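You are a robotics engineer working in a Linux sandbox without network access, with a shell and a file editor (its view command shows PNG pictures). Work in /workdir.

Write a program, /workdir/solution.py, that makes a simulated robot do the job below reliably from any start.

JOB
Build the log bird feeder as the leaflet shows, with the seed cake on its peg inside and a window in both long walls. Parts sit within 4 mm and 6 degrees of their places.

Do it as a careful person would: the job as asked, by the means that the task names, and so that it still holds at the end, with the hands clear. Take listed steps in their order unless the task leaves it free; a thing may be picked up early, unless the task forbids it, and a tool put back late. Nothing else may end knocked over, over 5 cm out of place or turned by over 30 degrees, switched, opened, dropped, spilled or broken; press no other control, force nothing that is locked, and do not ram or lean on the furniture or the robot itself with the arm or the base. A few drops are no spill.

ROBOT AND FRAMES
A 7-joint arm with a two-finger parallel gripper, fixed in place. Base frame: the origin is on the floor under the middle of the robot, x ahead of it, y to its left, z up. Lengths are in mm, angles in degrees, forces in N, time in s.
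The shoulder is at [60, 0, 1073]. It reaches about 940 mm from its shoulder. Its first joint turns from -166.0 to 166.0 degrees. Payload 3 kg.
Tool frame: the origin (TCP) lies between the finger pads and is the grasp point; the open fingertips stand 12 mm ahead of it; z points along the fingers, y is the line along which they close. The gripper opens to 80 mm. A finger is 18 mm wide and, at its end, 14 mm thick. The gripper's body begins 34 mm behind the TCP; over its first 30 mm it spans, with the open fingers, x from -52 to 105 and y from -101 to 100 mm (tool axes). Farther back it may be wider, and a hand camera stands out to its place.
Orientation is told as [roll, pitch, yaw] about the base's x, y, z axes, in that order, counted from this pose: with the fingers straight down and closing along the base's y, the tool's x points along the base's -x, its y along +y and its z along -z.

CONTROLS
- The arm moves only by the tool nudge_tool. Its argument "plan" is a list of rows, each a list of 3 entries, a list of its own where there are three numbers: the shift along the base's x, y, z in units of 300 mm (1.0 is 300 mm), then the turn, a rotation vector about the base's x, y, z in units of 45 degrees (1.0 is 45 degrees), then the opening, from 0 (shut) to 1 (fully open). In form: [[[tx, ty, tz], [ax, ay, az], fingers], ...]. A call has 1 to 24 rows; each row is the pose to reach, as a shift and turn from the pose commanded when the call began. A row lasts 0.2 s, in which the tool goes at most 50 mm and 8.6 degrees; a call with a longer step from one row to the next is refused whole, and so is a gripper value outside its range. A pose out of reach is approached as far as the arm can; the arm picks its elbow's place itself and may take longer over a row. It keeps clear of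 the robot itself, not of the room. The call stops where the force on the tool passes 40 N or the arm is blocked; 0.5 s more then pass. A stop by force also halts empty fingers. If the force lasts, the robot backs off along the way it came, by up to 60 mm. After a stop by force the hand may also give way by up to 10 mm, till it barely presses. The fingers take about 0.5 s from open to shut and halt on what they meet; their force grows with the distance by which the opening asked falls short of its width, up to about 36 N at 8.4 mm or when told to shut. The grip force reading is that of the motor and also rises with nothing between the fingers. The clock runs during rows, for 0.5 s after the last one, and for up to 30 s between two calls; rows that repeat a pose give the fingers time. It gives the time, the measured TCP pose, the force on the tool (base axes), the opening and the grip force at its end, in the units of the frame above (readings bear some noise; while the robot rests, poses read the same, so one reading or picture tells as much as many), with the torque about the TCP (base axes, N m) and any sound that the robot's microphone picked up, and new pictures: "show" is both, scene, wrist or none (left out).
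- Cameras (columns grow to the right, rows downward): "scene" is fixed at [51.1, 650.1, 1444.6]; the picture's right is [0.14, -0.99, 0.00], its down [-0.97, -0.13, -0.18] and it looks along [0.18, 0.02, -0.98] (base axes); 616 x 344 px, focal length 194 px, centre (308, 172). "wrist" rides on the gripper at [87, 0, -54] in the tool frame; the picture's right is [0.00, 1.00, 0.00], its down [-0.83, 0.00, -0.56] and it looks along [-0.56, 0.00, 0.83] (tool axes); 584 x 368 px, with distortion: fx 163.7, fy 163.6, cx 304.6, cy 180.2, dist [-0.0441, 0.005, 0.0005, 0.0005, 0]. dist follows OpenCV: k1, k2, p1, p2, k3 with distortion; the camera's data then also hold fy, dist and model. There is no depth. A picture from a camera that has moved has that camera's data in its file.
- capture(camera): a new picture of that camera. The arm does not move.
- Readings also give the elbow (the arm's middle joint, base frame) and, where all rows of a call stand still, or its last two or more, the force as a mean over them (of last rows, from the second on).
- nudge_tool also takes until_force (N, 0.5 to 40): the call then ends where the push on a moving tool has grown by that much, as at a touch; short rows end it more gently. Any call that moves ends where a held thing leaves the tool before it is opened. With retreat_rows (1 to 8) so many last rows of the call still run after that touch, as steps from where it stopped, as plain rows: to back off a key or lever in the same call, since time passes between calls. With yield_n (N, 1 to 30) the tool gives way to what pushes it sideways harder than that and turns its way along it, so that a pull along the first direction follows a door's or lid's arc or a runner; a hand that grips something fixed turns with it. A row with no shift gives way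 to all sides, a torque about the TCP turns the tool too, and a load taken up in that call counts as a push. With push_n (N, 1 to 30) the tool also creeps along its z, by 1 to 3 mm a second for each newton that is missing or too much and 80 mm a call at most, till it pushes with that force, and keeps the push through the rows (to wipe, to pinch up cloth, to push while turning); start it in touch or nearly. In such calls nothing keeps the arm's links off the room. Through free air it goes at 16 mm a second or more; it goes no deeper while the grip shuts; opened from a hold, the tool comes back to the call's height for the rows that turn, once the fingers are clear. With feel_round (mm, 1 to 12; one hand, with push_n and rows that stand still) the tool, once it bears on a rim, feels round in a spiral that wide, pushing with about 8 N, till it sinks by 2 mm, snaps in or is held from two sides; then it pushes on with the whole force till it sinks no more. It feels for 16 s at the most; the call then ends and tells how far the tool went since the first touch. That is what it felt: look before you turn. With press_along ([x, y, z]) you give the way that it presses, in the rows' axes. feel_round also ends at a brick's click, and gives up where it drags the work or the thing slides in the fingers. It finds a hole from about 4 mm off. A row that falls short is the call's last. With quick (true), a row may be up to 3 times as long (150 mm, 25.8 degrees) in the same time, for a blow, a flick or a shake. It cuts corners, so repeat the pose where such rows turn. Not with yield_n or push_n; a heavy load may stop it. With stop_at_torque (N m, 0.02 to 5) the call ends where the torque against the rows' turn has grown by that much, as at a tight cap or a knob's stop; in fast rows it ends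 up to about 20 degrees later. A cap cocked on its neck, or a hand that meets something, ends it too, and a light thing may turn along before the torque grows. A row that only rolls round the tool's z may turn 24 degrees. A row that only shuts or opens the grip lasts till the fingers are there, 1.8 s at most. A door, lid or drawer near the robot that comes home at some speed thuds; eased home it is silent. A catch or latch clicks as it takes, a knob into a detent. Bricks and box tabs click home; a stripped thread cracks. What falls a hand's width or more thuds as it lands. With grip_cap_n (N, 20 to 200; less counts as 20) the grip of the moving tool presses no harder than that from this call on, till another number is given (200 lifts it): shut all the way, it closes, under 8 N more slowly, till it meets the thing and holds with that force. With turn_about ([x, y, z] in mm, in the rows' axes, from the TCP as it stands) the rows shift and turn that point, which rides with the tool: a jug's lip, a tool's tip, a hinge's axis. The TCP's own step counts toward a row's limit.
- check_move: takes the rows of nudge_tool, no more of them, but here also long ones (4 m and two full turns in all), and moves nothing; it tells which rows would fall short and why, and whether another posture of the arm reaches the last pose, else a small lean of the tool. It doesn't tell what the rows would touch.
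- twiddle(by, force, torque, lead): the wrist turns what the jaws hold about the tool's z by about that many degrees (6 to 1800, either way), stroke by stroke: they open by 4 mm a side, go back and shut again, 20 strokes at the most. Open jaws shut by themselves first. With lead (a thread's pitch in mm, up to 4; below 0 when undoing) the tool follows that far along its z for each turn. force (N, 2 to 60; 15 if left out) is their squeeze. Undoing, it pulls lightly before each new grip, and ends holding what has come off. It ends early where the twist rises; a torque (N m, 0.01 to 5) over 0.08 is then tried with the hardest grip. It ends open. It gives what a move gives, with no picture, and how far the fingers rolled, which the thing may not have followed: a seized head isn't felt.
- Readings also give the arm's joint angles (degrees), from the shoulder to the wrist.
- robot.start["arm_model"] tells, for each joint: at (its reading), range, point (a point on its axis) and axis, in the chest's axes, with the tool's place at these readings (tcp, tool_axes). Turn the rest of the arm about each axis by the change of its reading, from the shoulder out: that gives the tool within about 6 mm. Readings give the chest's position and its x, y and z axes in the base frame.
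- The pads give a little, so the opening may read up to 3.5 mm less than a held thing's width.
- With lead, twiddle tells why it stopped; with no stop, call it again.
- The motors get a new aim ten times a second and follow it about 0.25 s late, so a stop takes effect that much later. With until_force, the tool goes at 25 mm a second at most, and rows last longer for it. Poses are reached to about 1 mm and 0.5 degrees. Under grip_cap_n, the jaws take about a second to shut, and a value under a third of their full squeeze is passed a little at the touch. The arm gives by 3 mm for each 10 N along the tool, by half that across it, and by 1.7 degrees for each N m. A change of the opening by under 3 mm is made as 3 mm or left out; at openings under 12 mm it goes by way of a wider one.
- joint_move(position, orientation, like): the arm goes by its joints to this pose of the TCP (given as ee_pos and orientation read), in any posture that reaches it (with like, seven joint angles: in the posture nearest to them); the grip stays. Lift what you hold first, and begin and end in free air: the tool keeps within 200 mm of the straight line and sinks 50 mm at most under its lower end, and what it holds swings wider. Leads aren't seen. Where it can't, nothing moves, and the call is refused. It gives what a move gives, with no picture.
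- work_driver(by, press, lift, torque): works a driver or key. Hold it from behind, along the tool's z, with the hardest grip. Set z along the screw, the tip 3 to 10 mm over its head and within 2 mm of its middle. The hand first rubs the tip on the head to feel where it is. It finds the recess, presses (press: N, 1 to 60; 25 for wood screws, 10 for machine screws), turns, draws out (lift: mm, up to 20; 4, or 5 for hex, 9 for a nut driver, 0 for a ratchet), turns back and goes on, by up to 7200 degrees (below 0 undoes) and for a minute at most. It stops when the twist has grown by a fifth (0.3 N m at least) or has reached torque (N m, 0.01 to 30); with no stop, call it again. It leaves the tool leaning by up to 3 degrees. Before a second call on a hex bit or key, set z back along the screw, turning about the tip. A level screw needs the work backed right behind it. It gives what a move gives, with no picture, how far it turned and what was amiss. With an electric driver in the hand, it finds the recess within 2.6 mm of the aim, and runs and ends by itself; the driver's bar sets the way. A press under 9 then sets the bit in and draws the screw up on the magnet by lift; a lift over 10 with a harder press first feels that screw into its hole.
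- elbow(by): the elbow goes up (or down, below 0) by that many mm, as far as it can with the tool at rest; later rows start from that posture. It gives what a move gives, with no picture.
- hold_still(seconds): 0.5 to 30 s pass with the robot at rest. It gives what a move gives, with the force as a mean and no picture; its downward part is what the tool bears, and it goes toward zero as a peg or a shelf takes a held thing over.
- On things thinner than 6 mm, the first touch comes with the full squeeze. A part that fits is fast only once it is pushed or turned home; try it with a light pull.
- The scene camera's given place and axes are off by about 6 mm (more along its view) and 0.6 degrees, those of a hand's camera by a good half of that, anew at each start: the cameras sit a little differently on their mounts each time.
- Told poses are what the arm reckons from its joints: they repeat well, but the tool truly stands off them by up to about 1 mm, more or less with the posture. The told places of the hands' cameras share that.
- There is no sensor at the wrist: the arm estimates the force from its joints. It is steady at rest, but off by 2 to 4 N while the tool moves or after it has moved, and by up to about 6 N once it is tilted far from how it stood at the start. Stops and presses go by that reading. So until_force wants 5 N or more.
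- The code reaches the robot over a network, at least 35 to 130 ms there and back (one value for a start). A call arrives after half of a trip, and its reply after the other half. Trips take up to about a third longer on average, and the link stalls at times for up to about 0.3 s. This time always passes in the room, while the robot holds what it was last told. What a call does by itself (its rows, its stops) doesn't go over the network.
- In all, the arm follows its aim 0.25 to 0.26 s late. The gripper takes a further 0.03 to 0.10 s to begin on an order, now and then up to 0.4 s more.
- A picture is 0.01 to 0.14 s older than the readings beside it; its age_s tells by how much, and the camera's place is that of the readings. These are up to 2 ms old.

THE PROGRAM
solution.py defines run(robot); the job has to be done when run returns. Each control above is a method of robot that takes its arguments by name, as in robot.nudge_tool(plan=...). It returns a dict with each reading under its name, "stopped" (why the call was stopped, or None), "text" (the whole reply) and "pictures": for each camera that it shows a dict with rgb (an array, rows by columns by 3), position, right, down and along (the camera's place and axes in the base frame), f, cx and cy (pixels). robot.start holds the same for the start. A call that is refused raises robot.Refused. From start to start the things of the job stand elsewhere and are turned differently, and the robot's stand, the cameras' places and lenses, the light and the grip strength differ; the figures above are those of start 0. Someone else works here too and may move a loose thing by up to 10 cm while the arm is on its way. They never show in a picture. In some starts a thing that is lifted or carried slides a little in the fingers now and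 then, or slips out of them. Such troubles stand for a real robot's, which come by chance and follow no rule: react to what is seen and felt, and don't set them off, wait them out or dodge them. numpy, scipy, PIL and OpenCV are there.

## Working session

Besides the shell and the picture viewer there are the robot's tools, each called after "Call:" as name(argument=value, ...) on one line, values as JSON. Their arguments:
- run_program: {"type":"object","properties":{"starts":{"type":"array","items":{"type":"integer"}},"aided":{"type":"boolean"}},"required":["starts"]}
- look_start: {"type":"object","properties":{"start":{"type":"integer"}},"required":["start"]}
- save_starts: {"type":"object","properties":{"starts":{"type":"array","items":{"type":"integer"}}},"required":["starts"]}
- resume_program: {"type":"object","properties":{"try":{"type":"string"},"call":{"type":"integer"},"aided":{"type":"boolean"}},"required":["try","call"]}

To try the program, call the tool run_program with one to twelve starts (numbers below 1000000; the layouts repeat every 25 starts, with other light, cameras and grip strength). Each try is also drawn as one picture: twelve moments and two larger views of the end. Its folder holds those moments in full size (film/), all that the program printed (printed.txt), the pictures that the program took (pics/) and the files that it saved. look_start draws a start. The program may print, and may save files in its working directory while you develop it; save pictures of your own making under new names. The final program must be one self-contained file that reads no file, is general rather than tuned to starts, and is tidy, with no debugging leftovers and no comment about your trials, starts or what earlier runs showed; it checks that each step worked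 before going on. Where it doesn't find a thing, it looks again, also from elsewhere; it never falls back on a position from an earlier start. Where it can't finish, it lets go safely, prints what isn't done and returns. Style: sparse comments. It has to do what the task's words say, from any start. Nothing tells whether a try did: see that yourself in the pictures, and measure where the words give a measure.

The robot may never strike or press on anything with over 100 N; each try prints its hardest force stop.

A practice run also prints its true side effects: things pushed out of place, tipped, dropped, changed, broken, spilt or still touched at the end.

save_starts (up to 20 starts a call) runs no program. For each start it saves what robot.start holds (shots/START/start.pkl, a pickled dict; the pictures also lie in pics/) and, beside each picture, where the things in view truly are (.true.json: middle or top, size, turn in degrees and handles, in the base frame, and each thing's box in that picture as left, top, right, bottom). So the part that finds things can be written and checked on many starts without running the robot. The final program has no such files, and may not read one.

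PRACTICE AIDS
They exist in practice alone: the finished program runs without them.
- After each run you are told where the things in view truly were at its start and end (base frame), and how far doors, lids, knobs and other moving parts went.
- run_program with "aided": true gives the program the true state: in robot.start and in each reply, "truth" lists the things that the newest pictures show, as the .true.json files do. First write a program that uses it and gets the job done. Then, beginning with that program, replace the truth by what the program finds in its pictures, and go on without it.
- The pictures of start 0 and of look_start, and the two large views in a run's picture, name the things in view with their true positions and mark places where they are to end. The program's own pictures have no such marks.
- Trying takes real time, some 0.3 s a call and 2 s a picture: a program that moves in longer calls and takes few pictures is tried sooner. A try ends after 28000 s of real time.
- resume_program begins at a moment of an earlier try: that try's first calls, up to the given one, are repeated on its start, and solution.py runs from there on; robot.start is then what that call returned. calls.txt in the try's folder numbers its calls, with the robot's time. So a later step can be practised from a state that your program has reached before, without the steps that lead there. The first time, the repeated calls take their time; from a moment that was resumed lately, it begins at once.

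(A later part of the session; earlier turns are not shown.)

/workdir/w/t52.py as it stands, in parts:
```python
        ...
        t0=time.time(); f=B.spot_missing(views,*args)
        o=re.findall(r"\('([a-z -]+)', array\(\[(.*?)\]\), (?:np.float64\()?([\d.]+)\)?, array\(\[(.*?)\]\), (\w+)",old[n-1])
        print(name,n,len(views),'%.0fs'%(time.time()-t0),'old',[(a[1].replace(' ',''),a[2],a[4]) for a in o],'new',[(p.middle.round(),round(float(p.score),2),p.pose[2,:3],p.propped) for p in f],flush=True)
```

```bash
cd /workdir; for s in 576 577 580 581 582 584; do echo "## $s"; grep -E "####|SEARCH|ASIDE|there|pick|SOUND|insert|seat|FAILED|GONE|DRAG" runs/064_start$s/log.txt | sed 's/; the commanded pose.*//; s/array//g; s/np.float64//g' | cut -c1-10,15-170 | head -28; done
```

```text
## 576
   4    4  pick cake [ 499. -322.  752.] c0.0 at [ 0.  0. 17.] dir [-0.    0.71 -0.71] close [1. 0. 0.] open 66
   7   11    there True cake 0.73 [ 0.52 -0.33 -0.    0.   -0.   -0.  ]
  10   15    SEARCH [] [ 499.37 -322.29  751.97]
  13   22    SEARCHED [] missing []
  13   22    PICK FAILED 80.0
  13   22  pick cake [ 499. -322.  752.] c0.0 at [ 0.  0. 17.] dir [-0.    0.71 -0.71] close [1. 0. 0.] open 66
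  16   28    there True cake 0.70 [-0.01  0.14 -0.    0.   -0.   -0.  ]
  19   33    SEARCH [] [ 499.37 -322.15  751.97]
  22   39    SEARCHED [] missing []
  22   39    PICK FAILED 80.0
  22   39  pick cake [ 499. -322.  752.] c0.0 at [ 0.  0. 17.] dir [-0.    0.71 -0.71] close [1. 0. 0.] open 66
  25   46    there True cake 0.70 [ 0.04 -0.1  -0.    0.   -0.   -0.  ]
  25   46    there True ridge 0.79 [-1.11 -1.65 -0.    0.    0.   -0.42]
  28   50    SEARCH [] [ 499.4  -322.25  751.97]
  31   57    SEARCHED [] missing []
  31   57    PICK FAILED 80.0
  31   57  pick cake [ 499. -322.  752.] c0.0 at [ 0.  0. 17.] dir [-0.    0.71 -0.71] close [1. 0. 0.] open 66
  34   63    there True cake 0.66 [ 0.12  0.11 -0.    0.   -0.   -0.  ]
  37   67    SEARCH [] [ 499.53 -322.14  751.97]
  40   74    SEARCHED [] missing []
  40   74    PICK FAILED 80.0
  40   74  pick cake [ 500. -322.  752.] c0.0 at [ 0.  0. 17.] dir [-0.    0.71 -0.71] close [1. 0. 0.] open 66
  43   80    there True cake 0.74 [-0.02 -0.04 -0.    0.   -0.   -0.  ]
  46   85    SEARCH [] [ 499.51 -322.18  751.97]
  49   91    SEARCHED [] missing []
  49   91    PICK FAILED 80.0
  49   91  pick cake [ 500. -322.  752.] c0.0 at [ 0.  0. 17.] dir [-0.    0.71 -0.71] close [1. 0. 0.] open 66
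  52   98    there True cake 0.67 [-0.03 -0.21 -0.    0.   -0.   -0.  ]
## 577
   4    5  pick cake [498. 139. 752.] c0.0 at [ 0.  0. 17.] dir [-0.61  0.35 -0.71] close [0.5  0.87 0.  ] open 66
   7   12    there True cake 0.80 [ 0.25  0.14 -0.   -0.   -0.   -0.  ]
  15   22  #### RIM [552.31 143.69 765.48]
  21   32    SEARCH [('cake', 1)] [544.3  151.78 767.2 ]
  23   37    SEARCHED [('cake', ([542., 162., 766.]), 0.8, ([0.  , 1.  , 0.02]), True)] missing []
  23   37  #### LANDED [(([237., 153.,  25.]), 89)]
  23   37  pick cake [542. 162. 766.] c15.7 at [ 0.  5. 12.] dir [ 0. -1. -0.] close [-1. -0.  0.] open 72
  25   56    there True cake 0.61 [ 0.38 -3.2  -1.94  1.4  -1.11 -0.  ]
  31   64    SET ASIDE
  38   75    there False cake 0.38 [0. 0. 0. 0. 0. 0.]
  38   75    SEARCH [('cake', 1)] [544.   140.   752.29]
  41   83    SEARCHED [('cake', ([548., 132., 752.]), 0.73, ([ 0., -0.,  1.]), False)] missing []
  41   83  pick cake [548. 132. 752.] c3.2 at [ 0.  0. 17.] dir [-0.15  0.09 -0.98] close [0.5  0.87 0.  ] open 72
  43   86    there True cake 0.62 [ 0.44  0.12 -0.   -0.    0.   -0.  ]
  52  102  #### DROP [-1. -1. 73.]
  56  106    SEARCH [('cake', 1)] [391.47 401.8  825.22]
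  58  111    GONE [('floor', ([377.62, 401.02, 757.79]))]
  94  185    SEARCHED [] missing [('cake', 1)]
  94  185  #### LANDED []
  94  185    SEARCH [('cake', 1)] [364.72 345.34 757.85]
 128  269    SEARCHED [] missing [('cake', 1)]
## 580
   4    4  pick cake [558. 230. 752.] c0.0 at [ 0.  0. 17.] dir [-0.68  0.18 -0.71] close [0.26 0.97 0.  ] open 66
   7   11    there True cake 0.78 [ 0.15 -0.49 -0.    0.    0.   -0.  ]
  13   19  #### RIM [566.18 218.12 765.57]
  19   30    SEARCH [('cake', 1)] [555.98 223.69 767.63]
  21   34    SEARCHED [('cake', ([549., 225., 767.]), 0.71, ([0.  , 1.  , 0.03]), True)] missing []
  21   34  #### LANDED [(([-143., -286.,   27.]), 88)]
  21   34  pick cake [549. 225. 767.] c15.7 at [ 0.  5. 12.] dir [ 0. -1. -0.] close [-1. -0.  0.] open 72
  23   50    there True cake 0.64 [ 0.76 -4.57 -1.69  2.39  0.4  -0.01]
  29   58    SET ASIDE
  36   69    there True cake 0.82 [-1.28  4.73 -0.    0.    0.    0.  ]
  36   69  pick cake [571. 209. 752.] c3.2 at [ 0.  0. 17.] dir [-0.    0.17 -0.98] close [1. 0. 0.] open 72
  38   73    there True cake 0.53 [ 0.33  0.38 -0.    0.   -0.   -0.  ]
  48   85    SEARCH [('cake', 1)] [361.35 488.42 826.78]
  56   96    SEARCHED [('cake', ([538., 233., 759.]), 0.56, ([-0.  ,  0.93,  0.37]), True)] missing []
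  56   96  pick cake [538. 233. 759.] c17.4 at [ 0.  5. 12.] dir [-0.   -0.98 -0.17] close [-1. -0.  0.] open 72
  58  102    there False cake 0.56 [ 0.  0. -0. -0.  0.  0.]
  59  103    SEARCH [('cake', 1)] [538.16 233.42 759.01]
  61  104    SEARCHED [('cake', ([535., 239., 762.]), 0.63, ([-0.13,  0.99,  0.02]), True)] missing []
  61  104    PICK FAILED 79.9
  61  104  pick cake [535. 239. 762.] c15.7 at [ 0.  5. 12.] dir [ 0. -1. -0.] close [-1. -0.  0.] open 72
  63  108    there True cake 0.59 [-0.39  1.51 -2.05  0.34  0.82 -0.01]
  71  118    SET ASIDE
  79  128    there False cake 0.65 [-0.  0.  0.  0.  0. -0.]
  79  128    SEARCH [('cake', 1)] [568.   224.   752.38]
  81  131    SEARCHED [('cake', ([564., 215., 752.]), 0.77, ([0., 0., 1.]), False)] missing []
  81  131  pick cake [564. 215. 752.] c3.2 at [ 0.  0. 17.] dir [-0.15  0.09 -0.98] close [0.5  0.87 0.  ] open 64
  83  135    there True cake 0.66 [ 0.22 -0.8  -0.    0.    0.    0.  ]
  93  147  #### DROP [40. 16. 55.]
## 581
   4    4  pick cake [485. 271. 752.] c0.0 at [ 0.  0. 17.] dir [-0.68  0.18 -0.71] close [0.26 0.97 0.  ] open 66
   7   11    there True cake 0.75 [-0.07 -0.66 -0.    0.    0.    0.  ]
  13   20  #### RIM [540.31 191.69 765.39]
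  14   24    TRAVEL FAILED [510.64  23.52 806.99 -68.74 -30.2    0.1 ] [511.1   23.53 807.33 -68.93 -30.1    0.1 ] [84.0, 37.0, -51.4, 138.8, -8.6, 13.2, 93.3] []
  16   24  pick cake [532. 200. 806.] c6.9 at [ 0.  0. 17.] dir [-0.    0.34 -0.94] close [-1. -0.  0.] open 72
  19   40    there False cake 0.75 [ 0.  0. -0. -0.  0. -0.]
  20   41    SEARCH [('cake', 1)] [532.38 200.24 805.92]
  23   49    there True perch 0.52 [-1.61  1.29  0.   -0.    0.    1.16]
  23   49    SEARCHED [('cake', ([568., 166., 752.]), 0.72, ([-0., -0.,  1.]), False)] missing []
  23   49    PICK FAILED 72.2
  23   49  pick cake [568. 166. 752.] c3.2 at [ 0.  0. 17.] dir [-0.15 -0.09 -0.98] close [-0.5   0.87  0.  ] open 72
  25   51    there True cake 0.69 [-0.4  -0.41 -0.   -0.    0.    0.  ]
  25   51    there True ridge 0.69 [ 0.51  0.62 -0.    0.   -0.   -0.03]
  25   51    there True perch 0.66 [-0.14  1.44  0.   -0.    0.    1.63]
  34   65  #### DROP [-2. -1. 73.]
  38   70    SEARCH [('cake', 1)] [328.86 316.49 825.28]
  46   82    SEARCHED [('cake', ([358., 331., 780.]), 0.58, ([ 0.26,  0.97, -0.  ]), True)] missing []
  46   82  #### LANDED [(([-32.,  12.,  40.]), 90)]
## 582
   4    4  pick cake [307. 326. 752.] c0.0 at [ 0.  0. 17.] dir [ 0.35 -0.61 -0.71] close [-0.87 -0.5   0.  ] open 66
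   7   11    there True cake 0.79 [-0.1  -0.01 -0.   -0.   -0.   -0.  ]
  14   21  #### RIM [550.12 258.18 765.46]
  20   31    SEARCH [('cake', 1)] [556.29 247.86 767.61]
  22   36    SEARCHED [('cake', ([557., 239., 762.]), 0.86, ([-0.  ,  1.  , -0.01]), True)] missing []
  22   36  #### LANDED [(([277., -94.,  21.]), 89)]
  22   36  pick cake [557. 239. 762.] c16.4 at [ 0.  5. 12.] dir [-0.   -0.98 -0.17] close [ 1.  0. -0.] open 72
  24   54    there True cake 0.65 [ 0.79 -1.14  3.21 -0.23  0.06 -0.  ]
  30   62    SET ASIDE
  39   78    there True cake 0.40 [-0.26 -5.98 -0.   -0.    0.   -0.  ]
  39   78  pick cake [561. 233. 752.] c3.2 at [ 0.  0. 17.] dir [-0.    0.17 -0.98] close [1. 0. 0.] open 64
  41   81    there True cake 0.56 [ 0.07 -1.55 -0.    0.   -0.    0.  ]
  50   92  #### DROP [ 1. 10. 55.]
  54   97    SEARCH [('cake', 1)] [398.39 486.85 807.82]
  62  107    SEARCHED [('cake', ([387., 501., 777.]), 0.42, ([-0.09, -0.1 ,  0.99]), True)] missing []
  62  107  #### LANDED [(([-16.,  14.,  37.]), 8)]
  62  107  pick cake [387. 501. 777.] c2.2 at [ 0.  0. 17.] dir [ 0.15  0.09 -0.98] close [ 0.5  -0.87  0.  ] open 72
  64  116    there True cake 0.31 [-2.3  -1.56 -1.3  -3.5   5.04 -0.09]
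  64  116    PICK FAILED 71.6
  64  116  pick cake [388. 503. 776.] c2.2 at [ 0.  0. 17.] dir [ 0.15  0.09 -0.98] close [ 0.5  -0.87  0.  ] open 72
  66  118    there True cake 0.30 [-1.63 -0.64 -4.41 -0.    1.8   0.04]
  73  127    SET ASIDE
  80  137    there True cake 0.60 [ 1.74 -3.15 -0.    0.    0.    0.  ]
  80  137  pick cake [559. 238. 752.] c3.2 at [ 0.  0. 17.] dir [-0.    0.17 -0.98] close [1. 0. 0.] open 72
  82  140    there True cake 0.57 [-0.19 -0.05 -0.    0.    0.   -0.  ]
  90  150  #### DROP [-4.  6. 55.]
  94  155    SEARCH [('cake', 1)] [391.87 488.34 807.17]
 102  165    SEARCHED [('cake', ([384., 499., 780.]), 0.61, ([ 0.,  1., -0.]), True)] missing []
## 584
   4    5  pick cake [324. 267. 752.] c0.0 at [ 0.  0. 17.] dir [-0.61 -0.35 -0.71] close [-0.5   0.87  0.  ] open 66
   6    8    there True cake 0.72 [ 0.1  0.1 -0.  -0.   0.   0. ]
  13   18  #### RIM [182.18 577.88 765.18]
  19   28    SEARCH [('cake', 1)] [171.92 571.57 767.71]
  21   32    SEARCHED [('cake', ([164., 570., 765.]), 0.66, ([0.  , 1.  , 0.01]), True)] missing []
  21   32  #### LANDED [(([ 172., -313.,   25.]), 90)]
  21   32  pick cake [164. 570. 765.] c15.7 at [ 0.  5. 12.] dir [ 0. -1. -0.] close [-1. -0.  0.] open 72
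  23   49    there True cake 0.67 [ 0.36 -3.47 -2.91 -0.2   1.53 -0.  ]
  29   57    SET ASIDE
  36   68    there False cake 0.31 [ 0.  0.  0.  0.  0. -0.]
  36   68    SEARCH [('cake', 1)] [160.   560.   751.99]
  39   77    SEARCHED [('cake', ([167., 562., 752.]), 0.74, ([0., 0., 1.]), False)] missing []
  39   77  pick cake [167. 562. 752.] c3.2 at [ 0.  0. 17.] dir [-0.15 -0.09 -0.98] close [-0.5   0.87  0.  ] open 72
  41   81    there True cake 0.58 [-0.23  0.2  -0.   -0.    0.   -0.  ]
  51   94  #### DROP [ 31. -11.  55.]
  55   99    SEARCH [('cake', 1)] [475.5  448.15 807.42]
  89  172    SEARCHED [] missing [('cake', 1)]
  89  172  #### LANDED []
  89  172    SEARCH [('cake', 1)] [495.26 472.84 757.49]
 123  258    SEARCHED [] missing [('cake', 1)]
```

```bash
cd /workdir; cat dev.txt; cat mk.sh; ls runs | tail -30; wc -l src/*
```

```text
skip=060 until=0 exp=exp_cake.py rim=1 drops=4
#!/bin/bash
cd /workdir; if [ "$1" = final ]; then cat src/[a-y]_*.py > solution.py; else cat src/[a-y]_*.py w/dev.py > solution.py; fi; python3 -m py_compile solution.py && wc -l solution.py
062_start601
062_start602
062_start603
062_start604
062_start605
062_start606
062_start607
062_start608
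062_start609
062_start610
063_start575
063_start576
063_start577
063_start578
063_start579
063_start580
063_start581
063_start582
063_start583
063_start584
063_start585
063_start586
064_start576
064_start577
064_start580
064_start581
064_start582
064_start584
064_start585
064_start586
   232 src/a_shapes.py
   635 src/b_vision.py
   389 src/c_plan.py
   111 src/d_arm.py
   625 src/e_build.py
  1992 total
```

```bash
cd /workdir; for s in 577 580 582 584 585 586; do echo == $s; tail -12 runs/064_start$s/log.txt | cut -c1-220; done; ls runs/064_start577
```

```text
== 577
  94  185  264   SEARCHED [] missing [('cake', 1)]
  94  185  264 #### LANDED []
  94  185  264   SEARCH [('cake', 1)] [364.72 345.34 757.85]
  96  200  276    spotted 1 (260, 0.55, (0,)) []
 102  210  294    spotted 4 (260, 0.4, (0, 25, 60, 95)) []
 116  228  338    spotted 7 (2000, 0.15, (0, 25)) [('cake', array([-250.,  926.,  770.]), np.float64(0.32), array([0.04, 0.51, 0.86]), True), ('cake', array([-205.,  878.,  775.]), 0.31, array([0.07, 0.74, 0.67]), True)]
 118  243  357    spotted 1 (260, 0.55, (0,)) []
 122  251  379    spotted 3 (260, 0.4, (0, 25, 60, 95)) []
 124  261  392    spotted 1 (260, 0.55, (0,)) []
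 128  269  415    spotted 3 (260, 0.4, (0, 25, 60, 95)) []
 128  269  415   SEARCHED [] missing [('cake', 1)]
 129  280  421 END pics 47
== 580
 132  229  333   SEARCHED [] missing [('cake', 1)]
 132  229  333 #### LANDED []
 132  229  333   SEARCH [('cake', 1)] [374.1  475.47 757.88]
 134  244  344    spotted 1 (260, 0.55, (0,)) []
 140  252  360    spotted 4 (260, 0.4, (0, 25, 60, 95)) []
 154  269  395    spotted 7 (2000, 0.15, (0, 25)) [('cake', array([382., 516., 770.]), 0.65, array([-0.03, -0.04,  1.  ]), True), ('cake', array([-152.,  827.,  771.]), np.float64(0.24), array([0.07, 0.61, 0.79]), True)]
 156  284  406    spotted 1 (260, 0.55, (0,)) []
 160  290  414    spotted 3 (260, 0.4, (0, 25, 60, 95)) []
 162  297  421    spotted 1 (260, 0.55, (0,)) []
 166  304  442    spotted 3 (260, 0.4, (0, 25, 60, 95)) []
 166  304  442   SEARCHED [] missing [('cake', 1)]
 167  316  449 END pics 62
== 582
 168  291  439   SEARCHED [] missing [('cake', 1)]
 168  291  439 #### LANDED []
 168  291  439   SEARCH [('cake', 1)] [383.04 468.23 757.77]
 170  304  449    spotted 1 (260, 0.55, (0,)) []
 176  313  461    spotted 4 (260, 0.4, (0, 25, 60, 95)) []
 190  330  492    spotted 7 (2000, 0.15, (0, 25)) [('cake', array([-186.,  858.,  769.]), np.float64(0.37), array([-0.17,  0.63,  0.76]), True), ('cake', array([-217.,  888.,  771.]), np.float64(0.34), array([0.07, 0.6 ,
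 192  345  502    spotted 1 (260, 0.55, (0,)) []
 196  352  518    spotted 3 (260, 0.4, (0, 25, 60, 95)) []
 198  363  526    spotted 1 (260, 0.55, (0,)) []
 202  370  541    spotted 3 (260, 0.4, (0, 25, 60, 95)) []
 202  370  541   SEARCHED [] missing [('cake', 1)]
 203  381  546 END pics 68
== 584
  89  172  254   SEARCHED [] missing [('cake', 1)]
  89  172  254 #### LANDED []
  89  172  254   SEARCH [('cake', 1)] [495.26 472.84 757.49]
  91  187  266    spotted 1 (260, 0.55, (0,)) []
  97  196  278    spotted 4 (260, 0.4, (0, 25, 60, 95)) []
 111  214  325    spotted 7 (2000, 0.15, (0, 25)) [('cake', array([-114.,  857.,  767.]), np.float64(0.33), array([0.08, 0.57, 0.82]), True), ('cake', array([-46., 789., 768.]), np.float64(0.19), array([-0.06,  0.61,  0.
 113  230  338    spotted 1 (260, 0.55, (0,)) []
 117  238  369    spotted 3 (260, 0.4, (0, 25, 60, 95)) []
 119  250  380    spotted 1 (260, 0.55, (0,)) []
 123  258  399    spotted 3 (260, 0.4, (0, 25, 60, 95)) []
 123  258  399   SEARCHED [] missing [('cake', 1)]
 124  269  405 END pics 47
== 585
 102  176  245   SEARCHED [] missing [('cake', 1)]
 102  176  245 #### LANDED []
 102  176  245   SEARCH [('cake', 1)] [472.37 358.29 757.81]
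 104  190  254    spotted 1 (260, 0.55, (0,)) []
 110  198  269    spotted 4 (260, 0.4, (0, 25, 60, 95)) []
 124  217  306    spotted 7 (2000, 0.15, (0, 25)) [('cake', array([-179.,  782.,  772.]), np.float64(0.26), array([0.06, 0.62, 0.78]), True), ('cake', array([-78., 680., 769.]), np.float64(0.26), array([-0.01,  0.8 ,  0.
 126  231  322    spotted 1 (260, 0.55, (0,)) []
 130  241  349    spotted 3 (260, 0.4, (0, 25, 60, 95)) []
 132  252  361    spotted 1 (260, 0.55, (0,)) []
 136  260  386    spotted 3 (260, 0.4, (0, 25, 60, 95)) []
 136  260  386   SEARCHED [] missing [('cake', 1)]
 137  273  394 END pics 48
== 586
 125  226  323   SEARCHED [] missing [('cake', 1)]
 125  226  323 #### LANDED []
 125  226  323   SEARCH [('cake', 1)] [477.1  389.5  757.76]
 127  241  334    spotted 1 (260, 0.55, (0,)) []
 133  250  351    spotted 4 (260, 0.4, (0, 25, 60, 95)) []
 147  269  401    spotted 7 (2000, 0.15, (0, 25)) [('cake', array([-179.,  856.,  767.]), np.float64(0.37), array([-0.23,  0.64,  0.73]), True), ('cake', array([-73., 750., 770.]), np.float64(0.27), array([-0.03,  0.73, 
 149  284  419    spotted 1 (260, 0.55, (0,)) []
 153  292  438    spotted 3 (260, 0.4, (0, 25, 60, 95)) []
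 155  301  448    spotted 1 (260, 0.55, (0,)) []
 159  309  469    spotted 3 (260, 0.4, (0, 25, 60, 95)) []
 159  309  469   SEARCHED [] missing [('cake', 1)]
 160  320  475 END pics 55
calls.txt
film
film.png
log.txt
pics
printed.txt
rec.pkl
replies.pkl
solution.py
spot_1.pkl
spot_10.pkl
spot_11.pkl
spot_12.pkl
spot_13.pkl
spot_14.pkl
spot_15.pkl
spot_16.pkl
spot_2.pkl
spot_3.pkl
spot_4.pkl
spot_5.pkl
spot_6.pkl
spot_7.pkl
spot_8.pkl
spot_9.pkl
```

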